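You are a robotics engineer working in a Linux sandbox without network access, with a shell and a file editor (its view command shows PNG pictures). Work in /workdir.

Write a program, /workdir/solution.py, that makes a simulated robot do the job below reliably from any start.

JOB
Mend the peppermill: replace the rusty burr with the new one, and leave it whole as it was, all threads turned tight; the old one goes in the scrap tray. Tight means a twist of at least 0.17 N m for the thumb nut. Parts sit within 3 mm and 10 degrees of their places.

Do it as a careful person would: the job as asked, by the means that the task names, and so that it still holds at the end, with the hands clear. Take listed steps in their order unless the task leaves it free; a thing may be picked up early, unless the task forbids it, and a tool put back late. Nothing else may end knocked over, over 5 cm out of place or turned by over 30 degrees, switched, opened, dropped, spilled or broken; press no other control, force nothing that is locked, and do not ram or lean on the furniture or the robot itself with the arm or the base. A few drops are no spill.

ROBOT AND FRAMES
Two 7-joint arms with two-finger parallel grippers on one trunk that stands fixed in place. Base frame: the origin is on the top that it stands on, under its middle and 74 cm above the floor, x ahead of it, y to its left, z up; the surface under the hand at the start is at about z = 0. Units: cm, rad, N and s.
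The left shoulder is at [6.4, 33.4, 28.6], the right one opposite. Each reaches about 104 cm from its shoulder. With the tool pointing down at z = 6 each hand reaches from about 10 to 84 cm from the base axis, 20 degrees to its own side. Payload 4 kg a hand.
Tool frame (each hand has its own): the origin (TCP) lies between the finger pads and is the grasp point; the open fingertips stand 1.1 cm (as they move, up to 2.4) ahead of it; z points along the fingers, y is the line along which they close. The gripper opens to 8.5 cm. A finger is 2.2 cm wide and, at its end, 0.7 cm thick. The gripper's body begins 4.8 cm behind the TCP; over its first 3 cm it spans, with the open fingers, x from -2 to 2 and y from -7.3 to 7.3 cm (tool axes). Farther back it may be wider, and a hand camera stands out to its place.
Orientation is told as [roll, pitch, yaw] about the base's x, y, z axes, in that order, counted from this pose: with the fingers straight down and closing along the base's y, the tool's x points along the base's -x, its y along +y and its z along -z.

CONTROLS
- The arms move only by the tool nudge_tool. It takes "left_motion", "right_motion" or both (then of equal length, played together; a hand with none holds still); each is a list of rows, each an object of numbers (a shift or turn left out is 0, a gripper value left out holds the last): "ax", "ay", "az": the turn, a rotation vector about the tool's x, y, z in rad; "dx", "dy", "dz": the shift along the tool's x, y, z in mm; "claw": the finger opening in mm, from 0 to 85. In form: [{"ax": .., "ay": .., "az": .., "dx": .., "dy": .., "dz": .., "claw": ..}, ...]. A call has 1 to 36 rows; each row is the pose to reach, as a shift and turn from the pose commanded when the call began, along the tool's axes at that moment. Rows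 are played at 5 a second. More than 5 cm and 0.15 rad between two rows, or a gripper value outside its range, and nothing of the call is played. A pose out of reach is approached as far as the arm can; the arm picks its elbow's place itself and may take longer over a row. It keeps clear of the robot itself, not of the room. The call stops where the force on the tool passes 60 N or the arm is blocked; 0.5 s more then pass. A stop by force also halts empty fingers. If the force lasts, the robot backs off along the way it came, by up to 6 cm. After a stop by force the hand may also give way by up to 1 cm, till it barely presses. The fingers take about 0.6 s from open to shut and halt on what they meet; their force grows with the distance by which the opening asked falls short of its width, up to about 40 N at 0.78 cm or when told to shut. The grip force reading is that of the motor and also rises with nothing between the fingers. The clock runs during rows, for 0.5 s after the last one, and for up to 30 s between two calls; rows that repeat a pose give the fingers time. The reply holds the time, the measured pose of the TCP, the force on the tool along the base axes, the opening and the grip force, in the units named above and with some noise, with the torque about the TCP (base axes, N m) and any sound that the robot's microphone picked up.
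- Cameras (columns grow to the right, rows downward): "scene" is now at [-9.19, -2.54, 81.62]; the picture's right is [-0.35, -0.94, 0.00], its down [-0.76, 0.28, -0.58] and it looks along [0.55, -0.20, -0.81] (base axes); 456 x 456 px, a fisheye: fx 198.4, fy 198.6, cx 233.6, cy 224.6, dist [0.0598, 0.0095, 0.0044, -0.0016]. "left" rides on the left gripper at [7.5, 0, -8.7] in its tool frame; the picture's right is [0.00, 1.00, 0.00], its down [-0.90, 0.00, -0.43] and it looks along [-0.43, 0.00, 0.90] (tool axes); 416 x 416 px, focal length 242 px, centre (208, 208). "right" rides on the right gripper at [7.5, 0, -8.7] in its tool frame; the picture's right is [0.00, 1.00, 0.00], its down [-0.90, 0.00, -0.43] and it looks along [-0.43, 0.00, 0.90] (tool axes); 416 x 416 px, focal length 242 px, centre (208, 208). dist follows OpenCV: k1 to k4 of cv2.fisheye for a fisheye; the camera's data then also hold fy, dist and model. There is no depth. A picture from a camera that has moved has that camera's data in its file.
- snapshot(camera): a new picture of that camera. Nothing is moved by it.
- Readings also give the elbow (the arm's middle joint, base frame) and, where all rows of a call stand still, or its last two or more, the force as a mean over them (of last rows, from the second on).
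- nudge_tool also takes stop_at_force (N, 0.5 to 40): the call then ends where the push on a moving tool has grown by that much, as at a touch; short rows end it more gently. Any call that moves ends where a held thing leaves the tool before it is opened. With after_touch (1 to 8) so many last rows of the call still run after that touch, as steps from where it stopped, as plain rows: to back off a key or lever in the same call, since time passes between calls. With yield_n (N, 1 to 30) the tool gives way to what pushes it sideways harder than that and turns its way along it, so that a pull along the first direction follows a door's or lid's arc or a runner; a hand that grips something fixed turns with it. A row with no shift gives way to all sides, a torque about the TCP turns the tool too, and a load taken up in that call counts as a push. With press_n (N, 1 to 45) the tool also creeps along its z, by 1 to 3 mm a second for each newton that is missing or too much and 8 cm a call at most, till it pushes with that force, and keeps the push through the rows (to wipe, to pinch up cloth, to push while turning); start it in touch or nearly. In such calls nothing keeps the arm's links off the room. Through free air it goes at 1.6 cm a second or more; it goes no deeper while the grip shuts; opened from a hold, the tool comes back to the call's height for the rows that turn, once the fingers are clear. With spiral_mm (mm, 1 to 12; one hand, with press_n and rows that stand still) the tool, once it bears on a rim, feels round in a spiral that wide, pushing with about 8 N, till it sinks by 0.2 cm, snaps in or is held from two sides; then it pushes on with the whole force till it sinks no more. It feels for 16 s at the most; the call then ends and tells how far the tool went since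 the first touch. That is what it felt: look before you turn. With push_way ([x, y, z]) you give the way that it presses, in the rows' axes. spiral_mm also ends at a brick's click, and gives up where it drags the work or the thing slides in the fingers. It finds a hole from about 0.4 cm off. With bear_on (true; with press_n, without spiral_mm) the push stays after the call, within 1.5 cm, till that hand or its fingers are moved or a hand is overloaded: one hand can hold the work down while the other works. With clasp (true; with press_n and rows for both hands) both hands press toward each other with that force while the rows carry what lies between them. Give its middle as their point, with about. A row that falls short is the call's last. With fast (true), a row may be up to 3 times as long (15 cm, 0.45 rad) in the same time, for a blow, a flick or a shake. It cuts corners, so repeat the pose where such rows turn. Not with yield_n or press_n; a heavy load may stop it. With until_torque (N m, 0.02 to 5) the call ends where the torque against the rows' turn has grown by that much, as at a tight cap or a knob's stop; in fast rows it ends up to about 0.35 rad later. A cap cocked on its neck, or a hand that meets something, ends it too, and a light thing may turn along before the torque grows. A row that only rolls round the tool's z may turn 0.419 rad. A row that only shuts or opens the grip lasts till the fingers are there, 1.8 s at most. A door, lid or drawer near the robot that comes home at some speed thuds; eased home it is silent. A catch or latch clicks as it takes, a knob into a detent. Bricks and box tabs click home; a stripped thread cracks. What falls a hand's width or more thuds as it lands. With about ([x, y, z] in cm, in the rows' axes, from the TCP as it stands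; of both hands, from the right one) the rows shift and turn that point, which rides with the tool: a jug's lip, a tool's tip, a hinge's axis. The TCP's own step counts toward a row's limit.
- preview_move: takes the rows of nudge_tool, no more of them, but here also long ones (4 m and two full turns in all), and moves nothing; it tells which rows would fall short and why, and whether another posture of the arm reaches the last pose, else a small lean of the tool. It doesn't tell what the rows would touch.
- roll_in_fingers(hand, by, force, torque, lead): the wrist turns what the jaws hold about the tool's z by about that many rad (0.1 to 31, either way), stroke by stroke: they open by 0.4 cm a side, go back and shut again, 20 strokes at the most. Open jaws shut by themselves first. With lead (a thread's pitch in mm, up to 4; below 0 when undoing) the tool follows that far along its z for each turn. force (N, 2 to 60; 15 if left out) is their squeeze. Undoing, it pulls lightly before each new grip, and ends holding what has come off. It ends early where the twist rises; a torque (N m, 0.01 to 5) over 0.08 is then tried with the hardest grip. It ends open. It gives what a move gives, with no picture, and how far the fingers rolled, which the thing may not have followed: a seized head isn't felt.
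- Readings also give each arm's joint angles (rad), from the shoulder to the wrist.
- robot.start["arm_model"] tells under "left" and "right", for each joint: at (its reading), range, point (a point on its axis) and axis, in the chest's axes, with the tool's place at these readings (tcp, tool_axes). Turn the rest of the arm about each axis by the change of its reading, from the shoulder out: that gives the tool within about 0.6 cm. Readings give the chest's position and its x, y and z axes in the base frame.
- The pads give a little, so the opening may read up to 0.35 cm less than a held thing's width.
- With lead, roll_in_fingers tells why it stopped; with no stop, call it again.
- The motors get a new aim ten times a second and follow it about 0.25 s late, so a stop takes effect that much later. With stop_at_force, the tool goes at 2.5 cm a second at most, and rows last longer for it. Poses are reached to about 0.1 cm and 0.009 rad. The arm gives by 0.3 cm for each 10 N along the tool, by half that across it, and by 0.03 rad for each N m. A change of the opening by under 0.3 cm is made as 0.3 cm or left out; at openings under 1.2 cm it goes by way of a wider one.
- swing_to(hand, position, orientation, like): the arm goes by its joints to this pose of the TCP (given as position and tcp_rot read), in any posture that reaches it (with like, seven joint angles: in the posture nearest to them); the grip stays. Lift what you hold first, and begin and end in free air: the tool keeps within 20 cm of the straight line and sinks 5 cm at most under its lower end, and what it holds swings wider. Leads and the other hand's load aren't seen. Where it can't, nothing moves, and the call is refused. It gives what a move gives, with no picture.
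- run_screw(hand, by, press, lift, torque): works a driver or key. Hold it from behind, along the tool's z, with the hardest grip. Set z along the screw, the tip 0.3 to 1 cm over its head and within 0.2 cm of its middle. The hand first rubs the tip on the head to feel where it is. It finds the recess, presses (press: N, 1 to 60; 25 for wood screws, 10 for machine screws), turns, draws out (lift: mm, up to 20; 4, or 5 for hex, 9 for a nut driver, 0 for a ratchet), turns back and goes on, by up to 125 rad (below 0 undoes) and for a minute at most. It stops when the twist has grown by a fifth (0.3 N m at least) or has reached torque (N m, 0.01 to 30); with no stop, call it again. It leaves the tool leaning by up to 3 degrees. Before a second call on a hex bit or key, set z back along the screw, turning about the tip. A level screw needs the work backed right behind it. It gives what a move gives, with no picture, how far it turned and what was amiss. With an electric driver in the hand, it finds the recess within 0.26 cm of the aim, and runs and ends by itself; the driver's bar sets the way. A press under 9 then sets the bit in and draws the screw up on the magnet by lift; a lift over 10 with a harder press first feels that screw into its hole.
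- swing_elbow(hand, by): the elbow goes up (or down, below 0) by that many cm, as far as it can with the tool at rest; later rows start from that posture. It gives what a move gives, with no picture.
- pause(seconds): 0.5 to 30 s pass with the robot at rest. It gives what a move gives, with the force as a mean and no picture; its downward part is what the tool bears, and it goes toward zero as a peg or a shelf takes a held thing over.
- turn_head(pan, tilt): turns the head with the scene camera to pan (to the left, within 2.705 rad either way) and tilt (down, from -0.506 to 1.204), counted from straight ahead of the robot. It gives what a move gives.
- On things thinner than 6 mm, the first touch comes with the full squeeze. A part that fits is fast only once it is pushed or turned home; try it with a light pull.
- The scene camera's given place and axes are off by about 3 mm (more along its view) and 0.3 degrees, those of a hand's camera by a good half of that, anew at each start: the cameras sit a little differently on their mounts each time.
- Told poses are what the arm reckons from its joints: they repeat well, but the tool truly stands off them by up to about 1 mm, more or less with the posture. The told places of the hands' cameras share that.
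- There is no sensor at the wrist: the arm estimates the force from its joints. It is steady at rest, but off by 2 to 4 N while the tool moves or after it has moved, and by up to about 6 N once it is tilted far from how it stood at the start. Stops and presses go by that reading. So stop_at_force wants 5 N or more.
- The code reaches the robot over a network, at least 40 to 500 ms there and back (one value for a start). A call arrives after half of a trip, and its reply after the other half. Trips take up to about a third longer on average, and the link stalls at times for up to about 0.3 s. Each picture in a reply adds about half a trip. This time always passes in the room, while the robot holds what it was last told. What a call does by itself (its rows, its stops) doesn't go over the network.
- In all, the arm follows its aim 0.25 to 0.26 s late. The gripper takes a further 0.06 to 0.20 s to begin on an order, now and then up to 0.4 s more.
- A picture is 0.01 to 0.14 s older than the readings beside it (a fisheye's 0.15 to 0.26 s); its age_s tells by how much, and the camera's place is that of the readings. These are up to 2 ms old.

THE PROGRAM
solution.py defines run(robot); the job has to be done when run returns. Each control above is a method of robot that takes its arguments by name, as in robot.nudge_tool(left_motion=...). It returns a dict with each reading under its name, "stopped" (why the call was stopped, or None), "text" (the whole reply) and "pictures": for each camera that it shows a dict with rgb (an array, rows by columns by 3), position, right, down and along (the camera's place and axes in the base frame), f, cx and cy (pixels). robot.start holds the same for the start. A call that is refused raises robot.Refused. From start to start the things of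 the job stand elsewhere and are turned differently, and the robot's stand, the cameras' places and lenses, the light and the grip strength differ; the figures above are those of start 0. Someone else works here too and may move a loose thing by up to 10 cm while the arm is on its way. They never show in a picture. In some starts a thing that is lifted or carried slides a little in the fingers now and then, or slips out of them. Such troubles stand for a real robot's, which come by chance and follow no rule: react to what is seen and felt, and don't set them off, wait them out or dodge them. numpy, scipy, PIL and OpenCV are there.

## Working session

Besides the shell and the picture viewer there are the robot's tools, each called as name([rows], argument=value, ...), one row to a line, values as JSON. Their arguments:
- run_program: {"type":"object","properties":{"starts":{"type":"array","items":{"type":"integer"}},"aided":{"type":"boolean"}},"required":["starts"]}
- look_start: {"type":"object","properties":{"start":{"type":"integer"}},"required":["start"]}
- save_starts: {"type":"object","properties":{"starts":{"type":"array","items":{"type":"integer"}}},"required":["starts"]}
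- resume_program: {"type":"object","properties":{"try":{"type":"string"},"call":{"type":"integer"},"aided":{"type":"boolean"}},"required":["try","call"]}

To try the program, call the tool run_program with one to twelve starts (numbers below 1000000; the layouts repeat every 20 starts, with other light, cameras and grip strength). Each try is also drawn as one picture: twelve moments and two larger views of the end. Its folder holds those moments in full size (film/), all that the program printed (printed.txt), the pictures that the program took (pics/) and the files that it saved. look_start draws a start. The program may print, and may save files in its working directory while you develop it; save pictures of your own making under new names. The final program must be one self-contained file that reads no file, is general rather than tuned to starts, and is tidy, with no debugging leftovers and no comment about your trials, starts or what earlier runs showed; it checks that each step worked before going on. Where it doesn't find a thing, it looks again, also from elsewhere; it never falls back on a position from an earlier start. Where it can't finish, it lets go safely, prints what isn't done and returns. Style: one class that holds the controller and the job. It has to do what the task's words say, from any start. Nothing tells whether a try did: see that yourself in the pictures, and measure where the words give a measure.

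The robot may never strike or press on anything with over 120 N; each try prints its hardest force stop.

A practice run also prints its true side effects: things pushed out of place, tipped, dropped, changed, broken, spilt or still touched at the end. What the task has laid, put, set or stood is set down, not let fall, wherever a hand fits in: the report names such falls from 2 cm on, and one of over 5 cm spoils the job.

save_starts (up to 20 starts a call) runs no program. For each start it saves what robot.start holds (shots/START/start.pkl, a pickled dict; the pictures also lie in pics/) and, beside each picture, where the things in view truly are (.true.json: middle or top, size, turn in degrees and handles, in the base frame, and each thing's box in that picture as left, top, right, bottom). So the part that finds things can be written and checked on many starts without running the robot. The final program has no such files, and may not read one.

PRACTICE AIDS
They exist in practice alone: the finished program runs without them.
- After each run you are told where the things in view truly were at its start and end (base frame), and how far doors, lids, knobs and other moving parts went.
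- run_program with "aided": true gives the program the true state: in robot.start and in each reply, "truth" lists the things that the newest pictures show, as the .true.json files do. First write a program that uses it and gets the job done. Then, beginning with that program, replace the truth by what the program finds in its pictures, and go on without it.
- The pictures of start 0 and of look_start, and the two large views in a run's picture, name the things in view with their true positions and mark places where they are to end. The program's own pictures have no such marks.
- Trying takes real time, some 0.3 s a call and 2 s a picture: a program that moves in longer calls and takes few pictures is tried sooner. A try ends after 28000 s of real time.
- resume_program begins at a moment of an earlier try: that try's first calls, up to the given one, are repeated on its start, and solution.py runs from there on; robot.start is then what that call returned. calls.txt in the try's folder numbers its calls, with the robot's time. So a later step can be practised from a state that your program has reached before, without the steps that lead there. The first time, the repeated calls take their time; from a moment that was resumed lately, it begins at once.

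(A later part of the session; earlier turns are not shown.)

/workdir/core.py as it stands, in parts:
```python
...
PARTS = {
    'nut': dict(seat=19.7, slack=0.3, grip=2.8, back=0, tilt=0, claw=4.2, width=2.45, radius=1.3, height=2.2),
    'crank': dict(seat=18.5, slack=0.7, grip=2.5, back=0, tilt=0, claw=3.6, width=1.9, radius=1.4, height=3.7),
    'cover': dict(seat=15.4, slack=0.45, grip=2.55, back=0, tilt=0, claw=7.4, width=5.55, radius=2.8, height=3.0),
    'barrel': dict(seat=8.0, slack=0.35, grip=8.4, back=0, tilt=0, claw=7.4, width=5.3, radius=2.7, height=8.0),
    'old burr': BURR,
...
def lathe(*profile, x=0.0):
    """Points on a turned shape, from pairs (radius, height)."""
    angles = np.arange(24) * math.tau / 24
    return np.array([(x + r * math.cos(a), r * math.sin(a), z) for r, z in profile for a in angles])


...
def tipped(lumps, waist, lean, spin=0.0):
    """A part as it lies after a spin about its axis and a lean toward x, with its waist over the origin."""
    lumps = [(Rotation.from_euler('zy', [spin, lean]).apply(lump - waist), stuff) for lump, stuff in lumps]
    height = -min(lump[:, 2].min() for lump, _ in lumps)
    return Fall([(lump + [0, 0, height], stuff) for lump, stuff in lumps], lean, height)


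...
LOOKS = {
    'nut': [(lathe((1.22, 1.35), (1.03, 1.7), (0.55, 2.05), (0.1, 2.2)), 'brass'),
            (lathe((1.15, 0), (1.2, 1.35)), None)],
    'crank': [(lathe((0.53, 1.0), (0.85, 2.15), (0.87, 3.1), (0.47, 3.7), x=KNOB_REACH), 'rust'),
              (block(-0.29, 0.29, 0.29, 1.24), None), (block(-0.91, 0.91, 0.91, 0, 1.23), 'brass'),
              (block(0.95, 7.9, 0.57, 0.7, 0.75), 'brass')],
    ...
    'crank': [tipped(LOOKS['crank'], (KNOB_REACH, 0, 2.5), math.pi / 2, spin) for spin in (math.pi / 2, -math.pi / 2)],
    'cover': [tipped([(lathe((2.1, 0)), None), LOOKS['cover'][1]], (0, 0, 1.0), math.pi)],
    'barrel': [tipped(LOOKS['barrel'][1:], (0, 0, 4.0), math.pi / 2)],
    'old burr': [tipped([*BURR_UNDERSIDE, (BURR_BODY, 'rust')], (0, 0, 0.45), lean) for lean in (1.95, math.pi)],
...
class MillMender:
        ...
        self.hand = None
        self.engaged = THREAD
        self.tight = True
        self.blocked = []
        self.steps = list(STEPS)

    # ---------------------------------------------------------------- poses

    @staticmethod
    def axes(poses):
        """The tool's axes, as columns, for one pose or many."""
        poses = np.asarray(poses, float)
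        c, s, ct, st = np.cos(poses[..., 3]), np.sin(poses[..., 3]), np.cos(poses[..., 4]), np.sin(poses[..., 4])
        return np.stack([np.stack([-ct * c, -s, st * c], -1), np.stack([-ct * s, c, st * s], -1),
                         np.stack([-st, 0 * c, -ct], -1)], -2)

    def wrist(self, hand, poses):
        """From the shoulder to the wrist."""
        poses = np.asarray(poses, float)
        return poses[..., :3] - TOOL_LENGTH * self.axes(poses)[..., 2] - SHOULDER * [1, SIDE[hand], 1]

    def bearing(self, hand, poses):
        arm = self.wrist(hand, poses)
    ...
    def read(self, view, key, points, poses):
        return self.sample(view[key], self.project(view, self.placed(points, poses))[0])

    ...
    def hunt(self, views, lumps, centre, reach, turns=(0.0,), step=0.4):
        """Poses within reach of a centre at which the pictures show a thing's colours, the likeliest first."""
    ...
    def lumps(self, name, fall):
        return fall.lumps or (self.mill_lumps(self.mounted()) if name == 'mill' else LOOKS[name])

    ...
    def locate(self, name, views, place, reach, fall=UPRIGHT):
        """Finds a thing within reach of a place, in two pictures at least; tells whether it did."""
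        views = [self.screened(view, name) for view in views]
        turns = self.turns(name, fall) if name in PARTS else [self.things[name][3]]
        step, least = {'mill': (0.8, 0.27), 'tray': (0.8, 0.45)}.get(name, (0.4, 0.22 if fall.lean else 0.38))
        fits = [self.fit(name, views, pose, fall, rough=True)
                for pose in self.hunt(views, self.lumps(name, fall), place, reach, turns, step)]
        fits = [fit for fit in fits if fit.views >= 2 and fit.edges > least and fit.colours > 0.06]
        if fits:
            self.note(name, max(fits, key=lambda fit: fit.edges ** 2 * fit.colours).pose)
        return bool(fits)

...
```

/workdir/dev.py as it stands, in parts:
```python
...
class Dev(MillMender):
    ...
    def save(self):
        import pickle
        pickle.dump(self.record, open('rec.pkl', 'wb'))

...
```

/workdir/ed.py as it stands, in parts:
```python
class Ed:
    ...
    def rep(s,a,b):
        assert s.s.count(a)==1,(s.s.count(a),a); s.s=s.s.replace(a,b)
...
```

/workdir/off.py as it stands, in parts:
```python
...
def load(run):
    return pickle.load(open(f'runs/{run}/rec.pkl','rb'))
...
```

View /workdir/m050c.png

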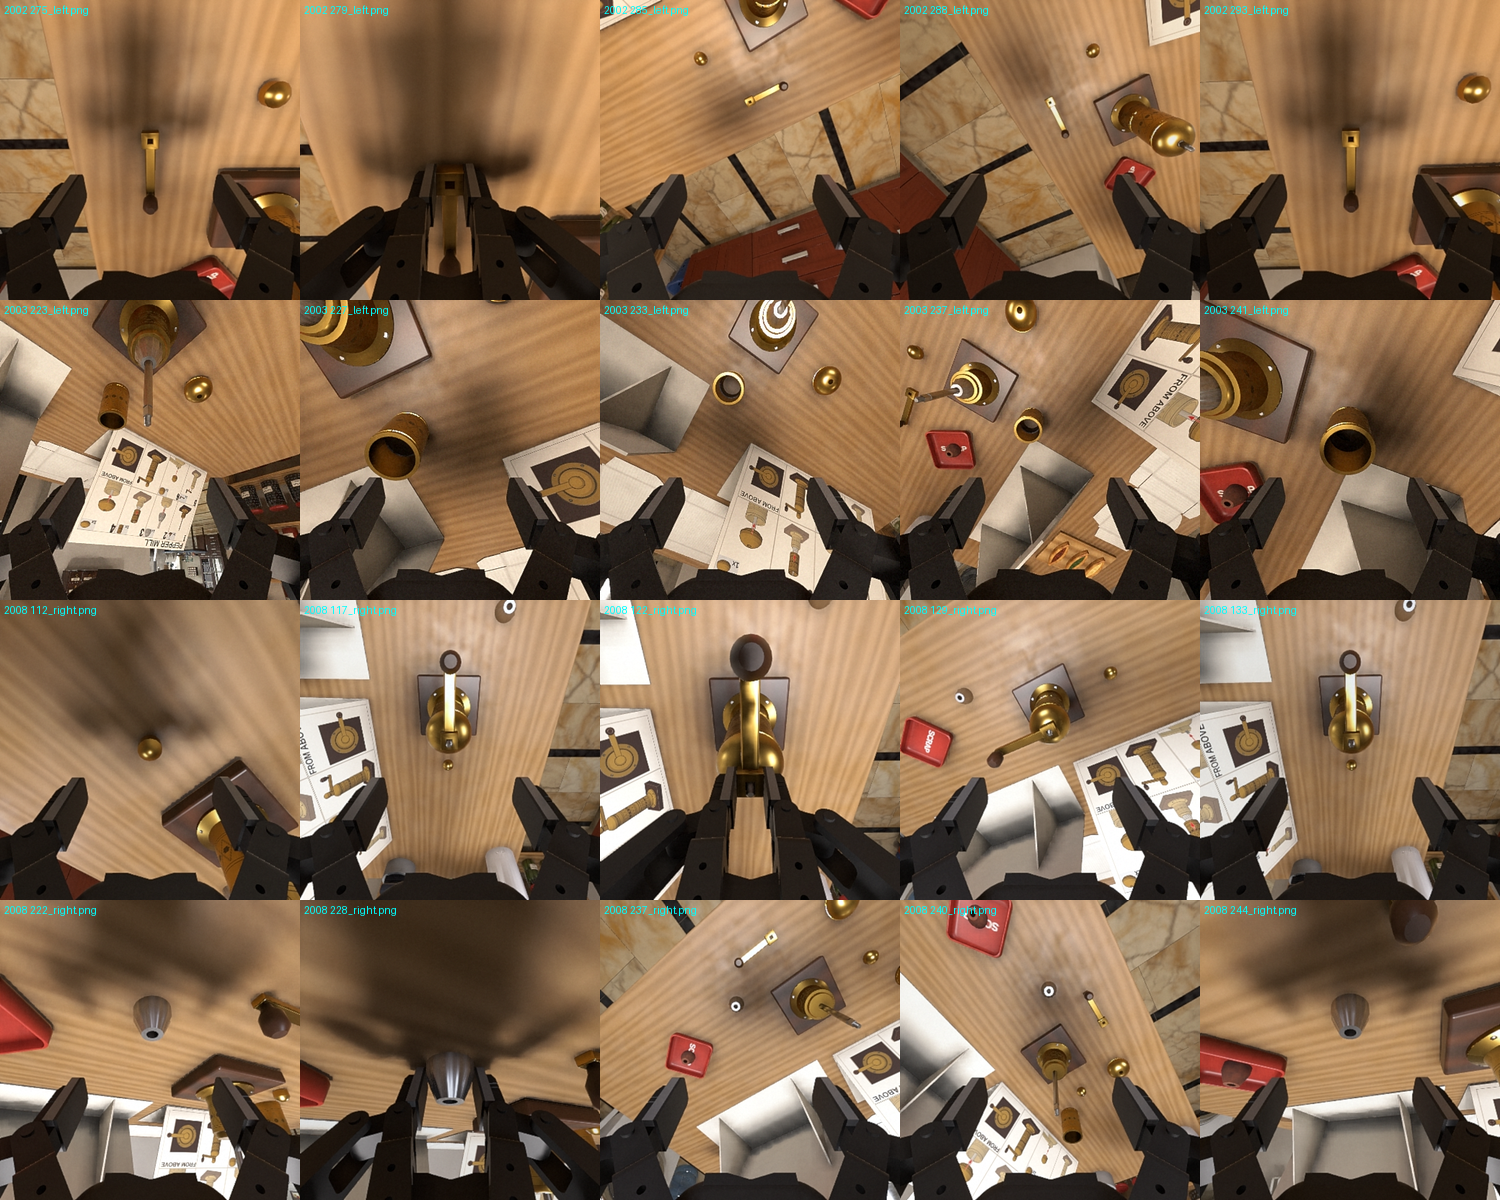

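```bash
cd /workdir && python3 - <<'E'
import json,glob,math,os
for p in sorted(glob.glob('runs/050_start2003/pics/*_left.json')):
    j=json.load(open(p)); i=int(os.path.basename(p)[:3])
    if 155<=i<=275:
        r=j['right']; print(i, j['position'], round(math.degrees(math.atan2(-r[0],r[1])),1))
E
cat ex5.py; cat build.sh; cat final.py; cat ed.py; cat lg.sh ev.sh dl.sh; cat rp.py | head -60
```

```text
156 [77.39, 34.61, 18.29] 179.8
160 [61.67, 38.89, 35.88] -158.0
164 [61.74, 38.82, 25.17] -158.0
170 [64.39, 26.85, 21.1] -134.8
176 [64.43, 26.85, 23.3] -134.9
182 [59.14, 46.7, 29.62] -112.7
188 [59.19, 46.63, 14.79] -112.5
194 [44.72, 43.68, 11.58] -135.0
200 [44.74, 43.64, 13.17] -134.9
204 [27.54, 51.77, 11.78] -112.6
211 [27.55, 51.67, 6.24] -112.4
216 [46.78, 44.18, 29.27] -45.2
223 [46.76, 44.13, 30.65] -45.3
227 [62.02, 28.58, 23.25] -112.5
233 [54.93, 27.94, 40.3] -56.9
237 [65.43, 25.7, 40.22] -147.3
241 [60.64, 25.91, 23.26] -157.7
245 [60.68, 25.94, 17.24] -157.7
252 [47.81, 33.14, 40.36] 23.0
258 [47.87, 33.15, 35.83] 23.1
263 [67.15, 27.76, 18.21] 67.5
268 [67.13, 27.76, 11.37] 67.5
273 [54.83, 28.62, 34.43] 89.9


def run(robot):
    np.set_printoptions(suppress=True, linewidth=200)
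    m = Dev(robot)
    import glob, pickle
    for source in SOURCES:
        recs = pickle.load(open('/workdir/runs/%s/rec.pkl' % source, 'rb'))
        if any(np.allclose(r['state']['left_position'], m.state['left_position'], atol=0.05) and np.allclose(r['state']['right_position'], m.state['right_position'], atol=0.05) and abs(r['t'] - m.state['t']) < 1.5 for r in recs):
            break
    m.restore(source, m.state['t'])
    robot.start = recs[0]['state']
    rng = np.random.default_rng(int(source[-3:]) + SEED)
    for name in NAMES:
        try:
            m.busy = name
            m.tag = 'drop'
            if not m.take(name, 'table'):
                m.search(name)
                m.take(name, 'table')
            if not (m.held and m.bring('table')):
                print('no', name); continue
            h = m.hand
            p = m.pose(h)
            for tilt in (-1.1, -0.8):
                goals = [[p[0], p[1], p[2] + rng.uniform(1, 5), m.bearing(h, p) + math.pi + rng.uniform(-2, 2), tilt] for k in range(3)]
                if m.go_to(h, goals):
                    break
            m.holding()
            m.held = None
            m.set_claw(h, WIDE)
            m.call('pause', seconds=2)
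            t0 = m.state['t']
            m.log('DROPPED', name)
            m.straighten()
            m.search(name)
            t = m.known[TRUE[name]]
            print(name, 'after', round(m.state['t'] - t0), 's', m.events, 'true', t['centre'], t['tilt'], m.error(name))
        except Exception:
            t = m.known[TRUE[name]]
            print(name, t['centre'], t['tilt'], traceback.format_exc()[-400:])
        m.events.clear()
        m.save()
SOURCES = ['028_start412', '028_start400', '028_start413', '028_start405']
SEED = 0
NAMES = ('nut', 'new burr', 'nut', 'new burr', 'cover', 'crank', 'barrel')
cat core.py dev.py > solution.py && python3 -c "import ast;ast.parse(open('solution.py').read())" && python3 -m pyflakes solution.py 2>/dev/null
"""core.py without its logging -> solution.py"""
import ast,sys
src=open('core.py').read(); lines=src.split('\n'); drop=set()
for n in ast.walk(ast.parse(src)):
    if isinstance(n,ast.Expr) and isinstance(n.value,ast.Call) and getattr(n.value.func,'attr','')=='log' and getattr(n.value.func.value,'id','')=='self':
        drop|=set(range(n.lineno-1,n.end_lineno))
    if isinstance(n,ast.FunctionDef) and n.name=='log':
        drop|=set(range(n.lineno-2,n.end_lineno))
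out='\n'.join(l for i,l in enumerate(lines) if i not in drop).rstrip('\n')+'\n\n\ndef run(robot):\n    MillMender(robot).run()\n'
t=ast.parse(out); assert 'self.log' not in out
# names that are set and never read
import collections
loads=collections.Counter(n.id for n in ast.walk(t) if isinstance(n,ast.Name) and isinstance(n.ctx,ast.Load))
attrs=collections.Counter(n.attr for n in ast.walk(t) if isinstance(n,ast.Attribute) and isinstance(n.ctx,ast.Load))
for n in ast.walk(t):
    if isinstance(n,ast.FunctionDef):
        if not attrs[n.name] and not loads[n.name] and n.name not in('run','__init__'): print('unused def',n.name)
        L={x.id for x in ast.walk(n) if isinstance(x,ast.Name) and isinstance(x.ctx,ast.Load)}
        for x in ast.walk(n):
            if isinstance(x,ast.Name) and isinstance(x.ctx,ast.Store) and x.id not in L and x.id!='_': print('unused',n.name,x.id)
            if isinstance(x,ast.arg) and x.arg not in L and x.arg!='self': print('unused arg',n.name,x.arg)
    if isinstance(n,ast.Attribute) and isinstance(n.ctx,ast.Store) and not attrs[n.attr]: print('unused attr',n.attr)
for n in t.body:
    if isinstance(n,ast.Assign):
        for x in ast.walk(n.targets[0]):
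            if isinstance(x,ast.Name) and not loads[x.id]: print('unused const',x.id)
open('solution.py','w').write(out); print(len(out.split('\n')),'lines')
class Ed:
    def __init__(s,f): s.f=f; s.s=open(f).read()
    def rep(s,a,b):
        assert s.s.count(a)==1,(s.s.count(a),a); s.s=s.s.replace(a,b)
    def cut(s,a,b,new):
        i=s.s.index(a); j=s.s.index(b,i) if b else len(s.s); s.s=s.s[:i]+new+s.s[j:]
    def save(s): open(s.f,'w').write(s.s)
# usage: lg.sh run  -> the events of a run
grep -v '^ *[0-9.]*   \. \|PIC\|   fit ' runs/$1/log.txt | cut -c1-${2:-170}
# usage: ev.sh run t0 t1
awk -v a=${2:-0} -v b=${3:-9999} '$1>=a && $1<=b' runs/$1/log.txt | grep -v '^ *[0-9.]*   \. \|PIC\|   fit \|mounted?\|  load' | sed -e 's/  */ /g' -e 's/| mill.*//' | cut -c1-${4:-140}
# usage: dl.sh run t0 t1 -> the calls between two times
awk -v a=$2 -v b=$3 '$1>=a && $1<=b' runs/$1/log.txt | sed -e 's/ q \[[^]]*\] e \[[^]]*\]//' -e 's/  */ /g' | cut -c1-${4:-200}
"""replay helpers for new-style records"""
from ds import *
import time
np.set_printoptions(suppress=True,linewidth=200)
def at(r,m=None):
    m=m or make(); m.chart=lambda *a:None
    m.state=r['state']; m.lens_shift=dict(r['lens']); m.things={k:v.copy() for k,v in r['things'].items()}; m.held=r['held'] and dict(r['held']); m.hand=r['hand']
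    for h in SIDE: m.resync(h)
    return m,m.digest(r['camera'],r['picture'])
def overlay(m,v,items,centre,half=60,zoom=4):
    c=m.project(v,centre)[0].astype(int); x0,y0=np.clip(c-half,0,416-2*half)
    im=cv2.resize(v['rgb'][y0:y0+2*half,x0:x0+2*half],None,fx=zoom,fy=zoom,interpolation=cv2.INTER_CUBIC)
    for lumps,pose,col in items:
        e=m.probes(v,lumps,pose)[0]
        for p in m.project(v,m.placed(e,pose))[0]:
            cv2.circle(im,tuple(np.round((p-[x0,y0]+0.5)*zoom-0.5).astype(int).tolist()),1,col,-1)
    return im
def full(run,upto=None):
    """state and map as at a record"""
    recs=load(run); m=make(); m.log=lambda *a:None
    for r in recs[:upto]:
        m.state=r['state']; m.lens_shift=dict(r['lens']); m.things={k:v.copy() for k,v in r['things'].items()}; m.held=r['held'] and dict(r['held']); m.hand=r['hand']
        for h in SIDE: m.resync(h)
        v=m.digest(r['camera'],r['picture'])
    m.maps=None
    return m,v,recs
```

```bash
cd /workdir && cat dev.py; grep -n "turns(" core.py; sed -n '/def turns/,/+4p/p' core.py | head -8; ls runs/028_start412 | head; cat ds.py | head -40
```

```text
import json, time, traceback
TRUE = {'nut': 'thumb nut', 'crank': 'mill crank', 'cover': 'domed cover', 'barrel': 'mill barrel', 'old burr': 'rusty burr',
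        'new burr': 'new burr', 'mill': 'pepper mill base', 'tray': 'scrap tray'}


class Dev(MillMender):
    def __init__(self, robot):
        self.record = []
        self.file = open('log.txt', 'w')
        self.known = {}
        self.tag = 'start'
        if 'left_position' not in robot.start:
            robot.start = dict(robot.pause(seconds=0.5), pictures={})
        self.truth(robot.start)
        super().__init__(robot)

    def truth(self, reply):
        T = reply.get('truth') or []
        T = T if isinstance(T, list) else T.get('things', [])
        self.now = T
        for t in T:
            o = self.known.get(t['name'])
            mine = getattr(self, 'busy', None)
            if o and hasattr(self, 'state') and t['name'] in TRUE.values() and t['name'] != TRUE.get(mine) and np.linalg.norm(np.subtract(o['centre'], t['centre'])) > 0.8:
                self.log('SHIFTED', t['name'], o['centre'], '->', t['centre'], o['yaw'], t['yaw'], 'tilt', t.get('tilt'))
            if o and t['name'] in ('pepper mill base',) and hasattr(self, 'state'):
                last = getattr(self, 'mill_was', o)
                if np.linalg.norm(np.subtract(last['centre'], t['centre'])) > 0.15 or abs(math.remainder(last['yaw'] - t['yaw'], 360)) > 2.5:
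                    self.log('DRAGGED', last['centre'], last['yaw'], '->', t['centre'], t['yaw'])
                    last = t
                self.mill_was = last
            self.known[t['name']] = t

    def log(self, *words):
        print('%6.1f' % self.state['t'], *words, file=self.file, flush=True)

    def call(self, control, **a):
        rep = super().call(control, **a)
        self.truth(rep)
        h = a.get('hand') or ('left' if 'left_motion' in a else 'right' if 'right_motion' in a else self.hand or 'right')
        if control != 'turn_head':
            extra = [ln for ln in rep['text'].split('\n') if not ln.startswith(('left_', 'right_', 't:', 'chest', 'head pan', 'stopped')) and 'joints allow' not in ln]
            o = {k: v for k, v in a.items() if not k.endswith('motion') and k != 'hand'}
            self.log('  .', control[:5], h[0], o or '', rep[h + '_position'], rep[h + '_tcp_rot'], 'F', rep[h + '_ft_force'], 'w', rep[h + '_gripper_width'],
                     'q', np.round(rep[h + '_joint angles'], 1).tolist(), 'e', np.round(rep[h + '_elbow']).tolist(), (rep['stopped'] or '').replace('stopped in row','').replace('the force on the tool changed by as much as was asked','TOUCH').split('; the comm')[0][:110], *[e[:150] for e in extra], self.inhand())
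        return rep

    def look(self, camera):
        self.holding()
        rep = self.robot.snapshot(camera=camera)
        self.truth(rep)
        return self.digest(camera, rep['pictures'][camera])

    def digest(self, camera, picture):
        h = camera if camera in SIDE else 'right'
        self.log('PIC', len(self.record), self.tag)
        self.record.append(dict(camera=camera, tag=self.tag, picture=picture, truth=self.now, t=self.state['t'], held=self.held and dict(self.held), hand=self.hand,
                                tcp=self.measured(h), width=self.state[h + '_gripper_width'], things={k: np.array(v) for k, v in self.things.items()},
                                lens=dict(self.lens_shift), state={k: v for k, v in self.state.items() if k not in ('pictures', 'truth')}))
        return super().digest(camera, picture)

    def true(self, name):
        t = self.known.get(TRUE[name])
        if name == 'mill' and not t:
            t = self.known.get('mill crank')
            if not t:
                return None
            yaw = math.radians(t['yaw'])
            return np.array([t['centre'][0] - 3.72 * math.cos(yaw), t['centre'][1] - 3.72 * math.sin(yaw), 0, yaw])
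        if name == 'tray' and not t:
            t = self.known.get('mill scrap')
            return t and np.array([*t['top'][:2], 0, math.radians(t['yaw'])])
        if not t:
            return None
        yaw = math.radians(t['yaw'])
        p = np.array([*t['centre'][:2], t['foot_top_z'][0], yaw])
        if name == 'crank':
            r = 3.72 + 0.032 * t['tilt']
            p[:2] -= r * np.array([math.cos(yaw), math.sin(yaw)])
            p[2] += 0.14 * t['tilt']
        return p

    def error(self, name):
        t = self.true(name)
        if t is None or name not in self.things:
            return np.round(self.things.get(name, 0), 2)
        e = self.things[name] - t
        e[3] = math.degrees(math.remainder(e[3], math.pi / 2 if name == 'tray' else math.tau)) * (name in ('crank', 'mill', 'tray'))
        return '%s err %s tilt %s' % (np.round(self.things[name], 2), np.round(e, 2), self.known.get(TRUE[name], {}).get('tilt'))

    def save(self):
        import pickle
        pickle.dump(self.record, open('rec.pkl', 'wb'))

    def inhand(self):
        if not getattr(self, 'held', None):
            return ''
        t = [t for t in self.now if t['name'] == TRUE[self.held['name']]]
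        if not t:
            return '[?]'
        p, R = self.measured(self.hand)
        return '[in hand %s tilt %s]' % (np.round(R.T @ (self.true(self.held['name'])[:3] - p) - self.held['offset'], 2).tolist(), t[0]['tilt'])

    def find_things(self):
        super().find_things()
        for n in ('mill', 'tray', 'new burr'):
            self.log('FOUND', n, self.error(n))

    def calibrate(self, views):
        super().calibrate(views)

    def circle(self, place, *a):
        if self.tag == 'start':
            self.tag = 'mill'
        return super().circle(place, *a)

    def inspect(self, name):
        tag, self.tag = self.tag, 'near ' + name
        fall = super().inspect(name)
        t = self.known.get(TRUE[name], {})
        self.log('INSPECTED', name, fall and round(math.degrees(fall.lean)), 'true', t.get('centre'), t.get('tilt'))
        self.tag = tag
        return fall

    def stand_up(self, name, fall):
        self.events.append('stand ' + name)
        super().stand_up(name, fall)
        self.tag += '+'

    def spot(self, name):
        self.tag = 'spot ' + name
        ok = super().spot(name)
        self.log('SPOT', name, ok, self.error(name), '| mill', self.error('mill') if self.on_mill(name) else '')
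        return ok

    def search(self, name):
        self.tag = 'search ' + name
        self.log('SEARCH', name)
        self.events.append('search ' + name)
        super().search(name)
        self.log('SEARCHED', name, self.error(name))

    def bring(self, target):
        self.tag = 'over %s %s' % (target, self.held['name'])
        ok = super().bring(target)
        self.log('OVER', target, ok, self.inhand(), self.error(target) if target != 'table' else '')
        return ok

    def restore(self, run, t):
        import pickle
        recs = [r for r in pickle.load(open('/workdir/runs/%s/rec.pkl' % run, 'rb')) if r['t'] <= t + 0.3]
        state = self.state
        for r in recs:
            self.state, self.lens_shift, self.hand = r['state'], dict(r['lens']), r['hand']
            self.things, self.held = {k: v.copy() for k, v in r['things'].items()}, r['held'] and dict(r['held'])
            MillMender.digest(self, r['camera'], r['picture'])
            self.truth(r)
        self.record, self.state, self.maps = recs, state, None

    def transfer(self, name, target):
        self.busy = name
        super().transfer(name, target)

    events = []


def run(robot):
    np.set_printoptions(suppress=True, linewidth=200)
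    m = Dev(robot)
    t0 = time.time()
    try:
        m.run()
    except Exception:
        print(traceback.format_exc()[-900:])
    finally:
        m.save()
        print('real', round(time.time() - t0), 'cpu', round(time.process_time()), m.events)
679:    def turns(name, fall):
695:        turn = [[0, 0, 0, 0.06 if large else 0.25]] * (large or len(self.turns(name, fall)) > 1)
712:        turns = self.turns(name, fall) if name in PARTS else [self.things[name][3]]
772:            for turn in self.turns(name, fall):
    def turns(name, fall):
        """The yaws to try for a thing: one, if it looks the same from all sides."""
        if name == 'crank':
            return np.arange(0, math.tau, 0.3)
        return np.arange(0, math.tau, 0.6) if 0 < fall.lean < math.pi else [0.0]

    def fit(self, name, views, pose, fall=UPRIGHT, rough=False):
        """Fits a thing on the table to the pictures that show it."""
calls.txt
film
film.png
log.txt
pics
printed.txt
rec.pkl
solution.py
from off import *
import glob,os
def runs(pat='0[12][0-9]_start*'):
    return [os.path.basename(os.path.dirname(f)) for f in sorted(glob.glob(f'runs/{pat}/rec.pkl'))]
def tr(r,name):
    """true pose in this very record, or None"""
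    if not any(t['name']==TRUE[name] for t in r['truth']): return None
    return true([r],name)
def lathe(profile,n=24):
    a=np.arange(n)*math.tau/n
    return np.array([(r*math.cos(t),r*math.sin(t),z) for r,z in profile for t in a])
def box(x0,x1,h,z0,z1): return np.array([(x,y,z) for x in (x0,x1) for y in (-h,h) for z in (z0,z1)],float)
def put(l,p):
    c,s=math.cos(p[3]),math.sin(p[3]); return l@np.array([[c,s,0],[-s,c,0],[0,0,1]])+p[:3]
```

```bash
cd /workdir && cp core.py core_v2.py && python3 - <<'E'
from ed import Ed
e=Ed('core.py')
e.rep('''    @staticmethod
    def turns(name, fall):
        """The yaws to try for a thing: one, if it looks the same from all sides."""
        if name == 'crank':
            return np.arange(0, math.tau, 0.3)
        return np.arange(0, math.tau, 0.6) if 0 < fall.lean < math.pi else [0.0]
''','''    def turns(self, name, fall):
        """The yaws to try for a thing; one that looks the same from all sides keeps the yaw that it had."""
        if name == 'crank':
            return np.arange(0, math.tau, 0.3)
        return np.arange(0, math.tau, 0.6) if 0 < fall.lean < math.pi else [self.things[name][3]]
''')
e.rep('''        turns = self.turns(name, fall) if name in PARTS else [self.things[name][3]]
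        step, least =''','''        step, least =''')
e.rep('''                for pose in self.hunt(views, self.lumps(name, fall), place, reach, turns, step)]''',
'''                for pose in self.hunt(views, self.lumps(name, fall), place, reach, self.turns(name, fall), step)]''')
e.save()
E
diff core_v2.py core.py; sed -e "s/^NAMES.*/NAMES = ('crank', 'cover', 'barrel', 'crank', 'cover', 'barrel')/" ex5.py > ex7.py; cat core.py dev.py ex7.py > solution.py; python3 -c "import ast;ast.parse(open('solution.py').read())"; sed -n 158,166p runs/028_start412/calls.txt
```

```text
678,680c678,679
<     @staticmethod
<     def turns(name, fall):
<         """The yaws to try for a thing: one, if it looks the same from all sides."""
---
>     def turns(self, name, fall):
>         """The yaws to try for a thing; one that looks the same from all sides keeps the yaw that it had."""
683c682
<         return np.arange(0, math.tau, 0.6) if 0 < fall.lean < math.pi else [0.0]
---
>         return np.arange(0, math.tau, 0.6) if 0 < fall.lean < math.pi else [self.things[name][3]]
712d710
<         turns = self.turns(name, fall) if name in PARTS else [self.things[name][3]]
715c713
<                 for pose in self.hunt(views, self.lumps(name, fall), place, reach, turns, step)]
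---
>                 for pose in self.hunt(views, self.lumps(name, fall), place, reach, self.turns(name, fall), step)]
158 258.4 s snapshot
159 259.3 s nudge_tool
160 262.1 s nudge_tool
161 263.1 s nudge_tool
162 264.3 s nudge_tool
163 265.1 s nudge_tool
164 265.2 s snapshot
165 265.4 s preview_move
166 265.6 s preview_move
```

resume_program(try="028_start412", call=163, aided=true)

```text
start 412: the program ran to its end; ended at 755 s after 354 calls; force stops 0; side effects: mill lid on the floor; picture: runs/051_start412/film.png
truly, at the start (base frame, cm): new burr middle [37.9, 39.7, 1.4], turned 50.0 degrees; mill barrel middle [55.0, 36.0, 12.0], turned -180.0 degrees; domed cover middle [55.0, 36.0, 16.9], turned -180.0 degrees; mill crank middle [51.3, 36.0, 20.4], turned -180.0 degrees; thumb nut middle [55.0, 36.0, 20.8], turned -180.0 degrees; mill scrap top [34.5, 30.2, 0.4], turned 174.0 degrees; leaflet middle [29.0, 10.9, 13.3], turned 0.0 degrees
truly, at the end (base frame, cm): new burr middle [37.9, 39.7, 1.4], turned 50.0 degrees; mill barrel middle [69.9, 55.4, 4.0], turned -155.0 degrees; domed cover middle [-75.4, 155.6, -72.5], turned -154.0 degrees; mill crank middle [74.4, 25.0, 1.9], turned -49.0 degrees; thumb nut middle [59.4, 51.6, 1.1], turned -154.0 degrees; rusty burr middle [34.4, 30.0, 1.8], turned 135.0 degrees; mill scrap top [34.5, 30.2, 0.4], turned 174.0 degrees; pepper mill base middle [55.0, 36.0, 10.3], turned -180.0 degrees
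truly, parts that move: white pizza box right lid wing turns from 90 (shut) to 0 (open) degrees: 0 at the start, 0 to 0 on the way, 0 at the end; white pizza box lid turns from 90 (shut) to 0 (open) degrees: 0 at the start, 0 to 0 on the way, 0 at the end; white pizza box lid flap turns from 90 (shut) to 0 (open) degrees: 0 at the start, 0 to 0 on the way, 0 at the end; white pizza box right back ear turns from 90 (shut) to 0 (open) degrees: 0 at the start, 0 to 0 on the way, 0 at the end; white pizza box back wall turns from 90 (shut) to 0 (open) degrees: -0 at the start, -0 to -0 on the way, -0 at the end; white pizza box left lid wing turns from 90 (shut) to 0 (open) degrees: 0 at the start, 0 to 0 on the way, 0 at the end; white pizza box left back ear turns from 90 (shut) to 0 (open) degrees: 0 at the start, 0 to 0 on the way, 0 at the end; white pizza box left side turns from 90 (shut) to 0 (open) degrees: 0 at the start, 0 to 0 on the way, 0 at the end
crank after 10 s ['search crank'] true [68.5, 28.3, 1.9] 0 [68.44 24.53  0.    1.55] err [ 0.07 -0.05  0.    0.89] tilt 0
cover after 28 s ['search cover'] true [47.3, 43.7, 1.9] 153 [47.02 44.17  0.    2.9 ] err [-0.28  0.47  0.9  -0.  ] tilt 153
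barrel after 81 s ['search barrel', 'stand barrel'] true [54.9, 55.9, 4.0] 0 [54.85 55.81  0.    0.  ] err [-0.05 -0.09  0.   -0.  ] tilt 0
crank after 10 s ['search crank'] true [74.4, 25.0, 1.9] 0 [71.82 27.8   0.    5.43] err [-0.14 -0.01  0.   -0.15] tilt 0
cover [-75.4, 155.6, -72.5] 180 lution.py", line 1595, in run
    m.search(name)
    ~~~~~~~~^^^^^^
  File "solution.py", line 1522, in search
    super().search(name)
    ~~~~~~~~~~~~~~^^^^^^
  File "solution.py", line 808, in search
    fall = self.look_about(name)
  File "solution.py", line 793, in look_about
    raise RuntimeError(f'the {name} is not to be found anywhere')
RuntimeError: the cover is not to be found anywhere

barrel after 103 s ['search barrel', 'stand barrel'] true [69.9, 55.4, 4.0] 180 [69.78 55.37  0.    0.  ] err [-0.12 -0.03  0.    0.  ] tilt 180
```

```bash
cd /workdir && grep -n "INSPECT\|DROPPED\|SEARCH\|PIC.*near\|PIC.*search cover" runs/051_start412/log.txt | head -50; python3 - <<'E'
from rp import *
recs=load('051_start412')
ims=[]
for i,r in enumerate(recs):
    if r['tag'].startswith('near cover'):
        t=[t for t in r['truth'] if t['name']=='domed cover']
        print(i,r['t'],t and (t[0]['centre'],t[0]['tilt'],t[0]['yaw']))
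        ims.append(r['picture']['rgb'])
b=[r['picture']['rgb'] for r in recs if r['tag'].startswith('near barrel')]
print(len(ims),len(b))
row=lambda L:np.hstack([cv2.resize(x,(350,350)) for x in L]+[np.zeros((350,350,3),np.uint8)]*(4-len(L)))
cv2.imwrite('m51.png',np.vstack([row(ims[:4]),row(b[:4]),row(b[-4:])])[...,::-1])
E
```

```text
42: 291.8 DROPPED crank
43: 291.8 SEARCH crank
60: 301.6 SEARCHED crank [68.44 24.53  0.    1.55] err [ 0.07 -0.05  0.    0.89] tilt 0
83: 325.7 DROPPED cover
86: 328.8 SEARCH cover
91: 334.1 PIC 38 search cover
94: 337.6 PIC 39 search cover
105: 341.6 PIC 40 near cover
120: 343.5 PIC 41 near cover
123: 347.0 PIC 42 near cover
126: 350.5 PIC 43 near cover
129: 354.1 PIC 44 near cover
132: 354.1 INSPECT cover 5 [47.02 44.17  0.    2.9 ] [0.39 0.42]
133: 354.1 INSPECTED cover 0 true [47.3, 43.7, 1.9] 153
134: 354.1 SEARCHED cover [47.02 44.17  0.    2.9 ] err [-0.28  0.47  0.9  -0.  ] tilt 153
157: 375.8 DROPPED barrel
158: 375.8 SEARCH barrel
197: 393.9 PIC 50 near barrel
200: 397.4 PIC 51 near barrel
215: 401.6 PIC 52 near barrel
218: 405.1 PIC 53 near barrel
243: 405.1 INSPECT barrel 4 [68.62 45.65  0.    2.88] [0.06 0.62]
244: 405.1 INSPECTED barrel 90 true [68.7, 45.7, 2.7] 90
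276: 457.0 SEARCHED barrel [54.85 55.81  0.    0.  ] err [-0.05 -0.09  0.   -0.  ] tilt 0
300: 484.2 DROPPED crank
301: 484.2 SEARCH crank
318: 493.9 SEARCHED crank [71.82 27.8   0.    5.43] err [-0.14 -0.01  0.   -0.15] tilt 0
353: 524.1 DROPPED cover
356: 527.4 SEARCH cover
361: 533.9 PIC 64 search cover
364: 537.5 PIC 65 search cover
373: 541.2 PIC 66 search cover
384: 545.1 PIC 67 search cover
404: 549.6 PIC 68 search cover
407: 553.1 PIC 69 search cover
418: 556.9 PIC 70 search cover
429: 560.8 PIC 71 search cover
446: 560.8 INSPECTED cover None true [-75.4, 155.6, -72.5] 180
450: 565.4 PIC 72 search cover
453: 568.9 PIC 73 search cover
464: 572.7 PIC 74 search cover
475: 576.6 PIC 75 search cover
495: 582.3 PIC 76 search cover
498: 585.8 PIC 77 search cover
508: 589.7 PIC 78 search cover
519: 593.7 PIC 79 search cover
539: 599.0 PIC 80 search cover
542: 602.5 PIC 81 search cover
553: 606.5 PIC 82 search cover
566: 612.3 PIC 83 search cover
40 341.6 ([47.3, 43.7, 1.9], 153, -148.0)
41 343.5 ([47.3, 43.7, 1.9], 153, -148.0)
42 347.0 ([47.3, 43.7, 1.9], 153, -148.0)
43 350.5 ([47.3, 43.7, 1.9], 153, -148.0)
44 354.1 ([47.3, 43.7, 1.9], 153, -148.0)
5 8
```

View /workdir/m51.png

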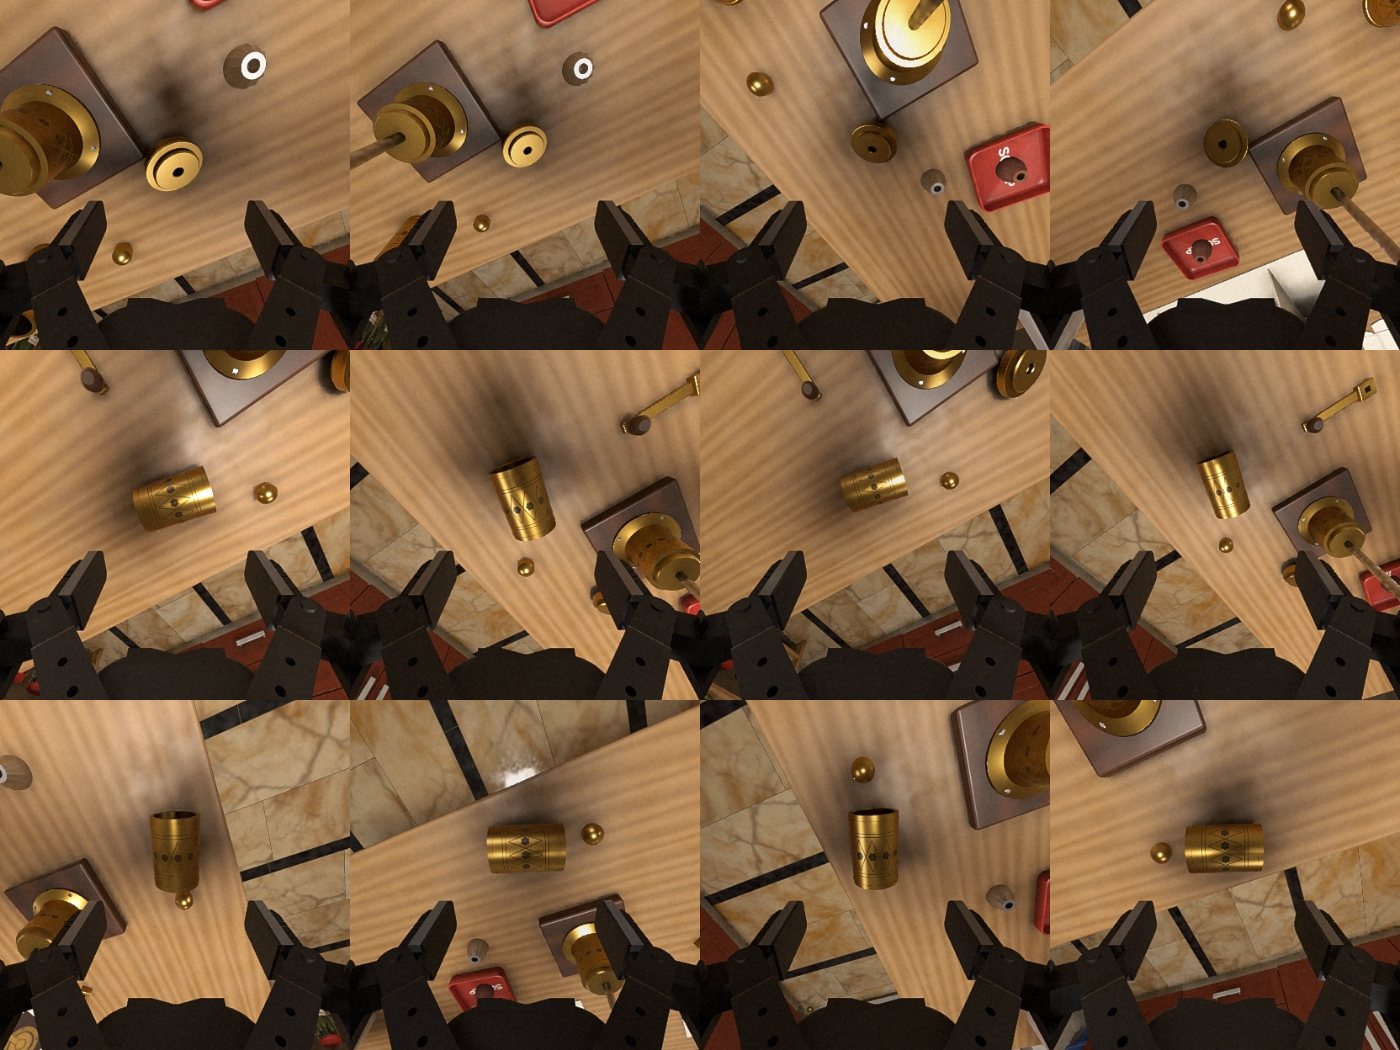

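```bash
cd /workdir && grep -h -A1 " INSPECT " runs/*/log.txt | grep -v '^--' | paste - - | sed -e 's/  */ /g' | awk '{print}' | grep -i "cover\|nut" | sed -e 's/^ *[0-9.]* INSPECT //' -e 's/\t *[0-9.]* INSPECTED/ =>/' | cut -c1-200 | sort | uniq | head -60; grep -h " SEARCH \| SHIFTED" runs/0[2-4]*/log.txt | awk '{print $2,$3,$4}' | sed 's/\[.*//' | sort | uniq -c
```

```text
cover 3 (array([49.58, 47.97, 0. , 0. ]), 0, np.float64(0.69)) [np.float64(0.69), np.float64(0.37)] => cover 0 true [49.7, 48.0, 1.5] 0
cover 4 (array([ 44.35, -33.26, 0. , -0.03]), 0, np.float64(0.71)) [np.float64(0.71), np.float64(0.32)] => cover 0 true [44.2, -33.3, 1.5] 0
cover 5 [47.02 44.17 0. 2.9 ] [0.39 0.42] => cover 0 true [47.3, 43.7, 1.9] 153
nut 4 (array([ 50.81, -38.6 , 0. , 0. ]), 0, np.float64(0.64)) [np.float64(0.64), np.float64(0.56), np.float64(0.58), np.float64(0.42)] => nut 0 true [50.6, -38.6, 1.1] 0
nut 4 (array([ 50.87, -39.06, 0. , -0.06]), 0, np.float64(0.64)) [np.float64(0.64), np.float64(0.55), np.float64(0.58), np.float64(0.43)] => nut 0 true [50.7, -39.1, 1.1] 0
nut 4 (array([ 56.82, -34.72, 0. , 5.5 ]), 2.17, np.float64(0.62)) [np.float64(0.5), np.float64(0.53), np.float64(0.62), np.float64(0.46)] => nut 124 true [56.9, -34.9, 1.2] 140
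nut 4 (array([ 63.11, -30.36, 0. , 2.43]), 1.57, np.float64(0.63)) [np.float64(0.46), np.float64(0.63), np.float64(0.52), np.float64(0.45)] => nut 90 true [62.7, -30.2, 1.2] 86
nut 4 (array([41.58, 30.48, 0. , 4.75]), 2.17, np.float64(0.58)) [np.float64(0.47), np.float64(0.53), np.float64(0.58), np.float64(0.45)] => nut 124 true [41.6, 30.3, 1.1] 153
nut 4 (array([41.75, 30.48, 0. , 4.82]), 2.17, np.float64(0.58)) [np.float64(0.46), np.float64(0.53), np.float64(0.58), np.float64(0.44)] => nut 124 true [41.8, 30.4, 1.1] 153
nut 4 (array([41.85, 30.52, 0. , 4.75]), 2.17, np.float64(0.59)) [np.float64(0.48), np.float64(0.54), np.float64(0.59), np.float64(0.46)] => nut 124 true [41.9, 30.4, 1.1] 153
nut 4 (array([41.94, 30.51, 0. , 4.78]), 2.17, np.float64(0.57)) [np.float64(0.46), np.float64(0.51), np.float64(0.57), np.float64(0.45)] => nut 124 true [42.0, 30.4, 1.1] 153
nut 4 (array([42.03, 30.47, 0. , 4.82]), 2.17, np.float64(0.59)) [np.float64(0.49), np.float64(0.53), np.float64(0.59), np.float64(0.46)] => nut 124 true [42.1, 30.3, 1.1] 153
nut 4 (array([43.04, 33.21, 0. , 2.18]), 2.17, np.float64(0.62)) [np.float64(0.49), np.float64(0.53), np.float64(0.62), np.float64(0.49)] => nut 124 true [42.9, 33.5, 1.1] 153
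nut 4 (array([45.97, 52.88, 0. , 4.66]), 1.57, np.float64(0.63)) [np.float64(0.46), np.float64(0.63), np.float64(0.56), np.float64(0.44)] => nut 90 true [46.0, 52.6, 1.2] 90
nut 4 (array([46.89, 50.07, 0. , -0.09]), 3.14, np.float64(0.58)) [np.float64(0.43), np.float64(0.46), np.float64(0.53), np.float64(0.58)] => nut 180 true [46.9, 50.1, 1.1] 180
nut 4 (array([56.8 , 49.29, 0. , -0.05]), 0, np.float64(0.64)) [np.float64(0.64), np.float64(0.44), np.float64(0.38), np.float64(0.52)] => nut 0 true [56.9, 49.3, 1.1] 0
nut 4 (array([59.52, 54.96, 0. , -0.04]), 0, np.float64(0.57)) [np.float64(0.57), np.float64(0.44), np.float64(0.39), np.float64(0.58)] => nut 0 true [59.6, 55.0, 1.2] 86
nut 4 (array([60.97, 48.52, 0. , 2.1 ]), 1.57, np.float64(0.56)) [np.float64(0.52), np.float64(0.42), np.float64(0.36), np.float64(0.56)] => nut 90 true [60.9, 48.8, 1.2] 90
nut 4 (array([61.7 , 55.29, 0. , -0.1 ]), 0, np.float64(0.63)) [np.float64(0.63), np.float64(0.54), np.float64(0.57), np.float64(0.39)] => nut 0 true [61.7, 55.4, 1.1] 0
nut 4 [ 45.35 -39.04 0. -0.03] [0.61 0.53 0.56 0.4 ] => nut 0 true [45.7, -39.0, 1.1] 0
nut 4 [ 46.67 -27.41 0. -0.05] [0.64 0.54 0.58 0.41] => nut 0 true [46.5, -27.5, 1.1] 0
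     11 SEARCH barrel 
     14 SEARCH cover 
      8 SEARCH crank 
     18 SEARCH new burr
     13 SEARCH nut 
     16 SHIFTED domed cover
     20 SHIFTED mill barrel
     17 SHIFTED mill crank
      3 SHIFTED new burr
     12 SHIFTED rusty burr
     20 SHIFTED thumb nut
```

```bash
cd /workdir && python3 - <<'E'
from ed import Ed
e=Ed('core.py')
e.rep('''    'cover': [tipped([(lathe((2.1, 0)), None), LOOKS['cover'][1]], (0, 0, 1.0), math.pi)],
''','''    'cover': [tipped([(lathe((2.1, 0)), None), LOOKS['cover'][1]], (0, 0, 1.0), lean) for lean in (2.67, math.pi)],
''')
e.save()
E
sed -e "s/^NAMES.*/NAMES = ('crank', 'cover', 'cover', 'cover')/" ex5.py > ex7.py; cat core.py dev.py ex7.py > solution.py; python3 -c "import ast;ast.parse(open('solution.py').read())"
```

```text
(no output)
```

resume_program(try="028_start412", call=163, aided=true)

```text
start 412: the program ran to its end; ended at 723 s after 302 calls; force stops 0; side effects: none; picture: runs/052_start412/film.png
truly, at the start (base frame, cm): new burr middle [37.9, 39.7, 1.4], turned 50.0 degrees; mill barrel middle [55.0, 36.0, 12.0], turned -180.0 degrees; domed cover middle [55.0, 36.0, 16.9], turned -180.0 degrees; mill crank middle [51.3, 36.0, 20.4], turned -180.0 degrees; thumb nut middle [55.0, 36.0, 20.8], turned -180.0 degrees; mill scrap top [34.5, 30.2, 0.4], turned 174.0 degrees; leaflet middle [29.0, 10.9, 13.3], turned 0.0 degrees
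truly, at the end (base frame, cm): new burr middle [37.9, 39.7, 1.4], turned 50.0 degrees; mill barrel middle [68.8, 48.1, 4.0], turned -135.0 degrees; domed cover middle [33.7, 51.9, 2.8], turned 45.0 degrees; mill crank middle [68.7, 28.4, 1.9], turned 88.0 degrees; rusty burr middle [34.4, 30.0, 1.8], turned 135.0 degrees; mill scrap top [34.5, 30.2, 0.4], turned 174.0 degrees; scrap tray middle [34.5, 30.2, 1.1], turned 174.0 degrees; pepper mill base middle [55.0, 36.0, 10.3], turned -180.0 degrees; leaflet middle [29.0, 10.9, 13.3], turned 0.0 degrees
truly, parts that move: white pizza box right lid wing turns from 90 (shut) to 0 (open) degrees: 0 at the start, 0 to 0 on the way, 0 at the end; white pizza box right side turns from 90 (shut) to 0 (open) degrees: 0 at the start, 0 to 0 on the way, 0 at the end; white pizza box right front ear turns from 90 (shut) to 0 (open) degrees: -0 at the start, -0 to -0 on the way, -0 at the end; white pizza box right back ear turns from 90 (shut) to 0 (open) degrees: 0 at the start, 0 to 0 on the way, 0 at the end
crank after 56 s ['search crank'] true [68.7, 28.4, 1.9] 0 [68.4  24.71  0.    1.54] err [-0.17  0.03  0.    0.37] tilt 0
cover after 44 s ['search cover'] true [52.6, 48.8, 1.5] 0 [52.53 48.79  0.    1.78] err [-0.07 -0.01  0.   -0.  ] tilt 0
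cover after 193 s ['search cover', 'stand cover', 'stand cover'] true [33.7, 51.9, 2.8] 90 [32.18 52.9   0.    5.45] err [-1.52  1.    0.8  -0.  ] tilt 90
no cover
```

```bash
cd /workdir && sh ev.sh 052_start412 400 730 170 | tail -50
```

```text
 594.1 INSPECT cover 4 [33.5 51.94 0. 0.09] [0.13 0.19 0.16]
 594.1 INSPECTED cover None true [33.7, 51.9, 2.8] 90
 594.1 preview 
 599.3 preview 
 602.9 preview 
 606.4 preview 
 609.9 INSPECT cover 4 [33.59 52.16 0. 4.77] [0.14 0.18 0.16]
 609.9 INSPECTED cover None true [33.7, 51.9, 2.8] 90
 609.9 preview 
 617.3 preview 
 620.8 preview 
 624.8 preview 
 627.9 preview 
 631.4 preview 
 634.9 preview 
 638.4 INSPECT cover 4 [33.5 51.97 0. -0.04] [0.13 0.19 0.16]
 638.4 INSPECTED cover None true [33.7, 51.9, 2.8] 90
 638.4 SEARCHED cover [32.18 52.9 0. 5.45] err [-1.52 1. 0.8 -0. ] tilt 90
 638.4 preview 
 638.4 preview 
 643.7 SPOT cover False [32.18 52.9 0. 5.45] err [-1.52 1. 0.8 -0. ] tilt 90 
 643.7 SEARCH cover
 646.3 preview 
 648.2 preview 
 651.7 preview 
 655.5 preview 
 659.4 preview 
 667.0 preview 
 670.6 preview 
 674.1 preview 
 677.6 INSPECT cover 4 [32.92 52.59 0. 5.41] [0.13 0.19 0.16]
 677.6 INSPECTED cover None true [33.7, 51.9, 2.8] 90
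 677.6 preview 
 682.5 preview 
 686.0 preview 
 689.5 preview 
 693.0 INSPECT cover 4 [33.47 51.97 0. 0.16] [0.12 0.18 0.15]
 693.0 INSPECTED cover None true [33.7, 51.9, 2.8] 90
 693.0 preview 
 699.7 preview 
 703.4 preview 
 706.5 preview 
 710.8 preview 
 714.3 preview 
 717.8 INSPECT cover 4 [33.71 52.03 0. 5.36] [0.14 0.19 0.17]
 717.8 INSPECTED cover None true [33.7, 51.9, 2.8] 90
 717.8 SEARCHED cover [32.34 53.12 0. 5.48] err [-1.36 1.22 0.8 -0. ] tilt 90
 717.8 preview 
 717.8 preview 
 723.0 SPOT cover False [32.34 53.12 0. 5.48] err [-1.36 1.22 0.8 -0. ] tilt 90 
```

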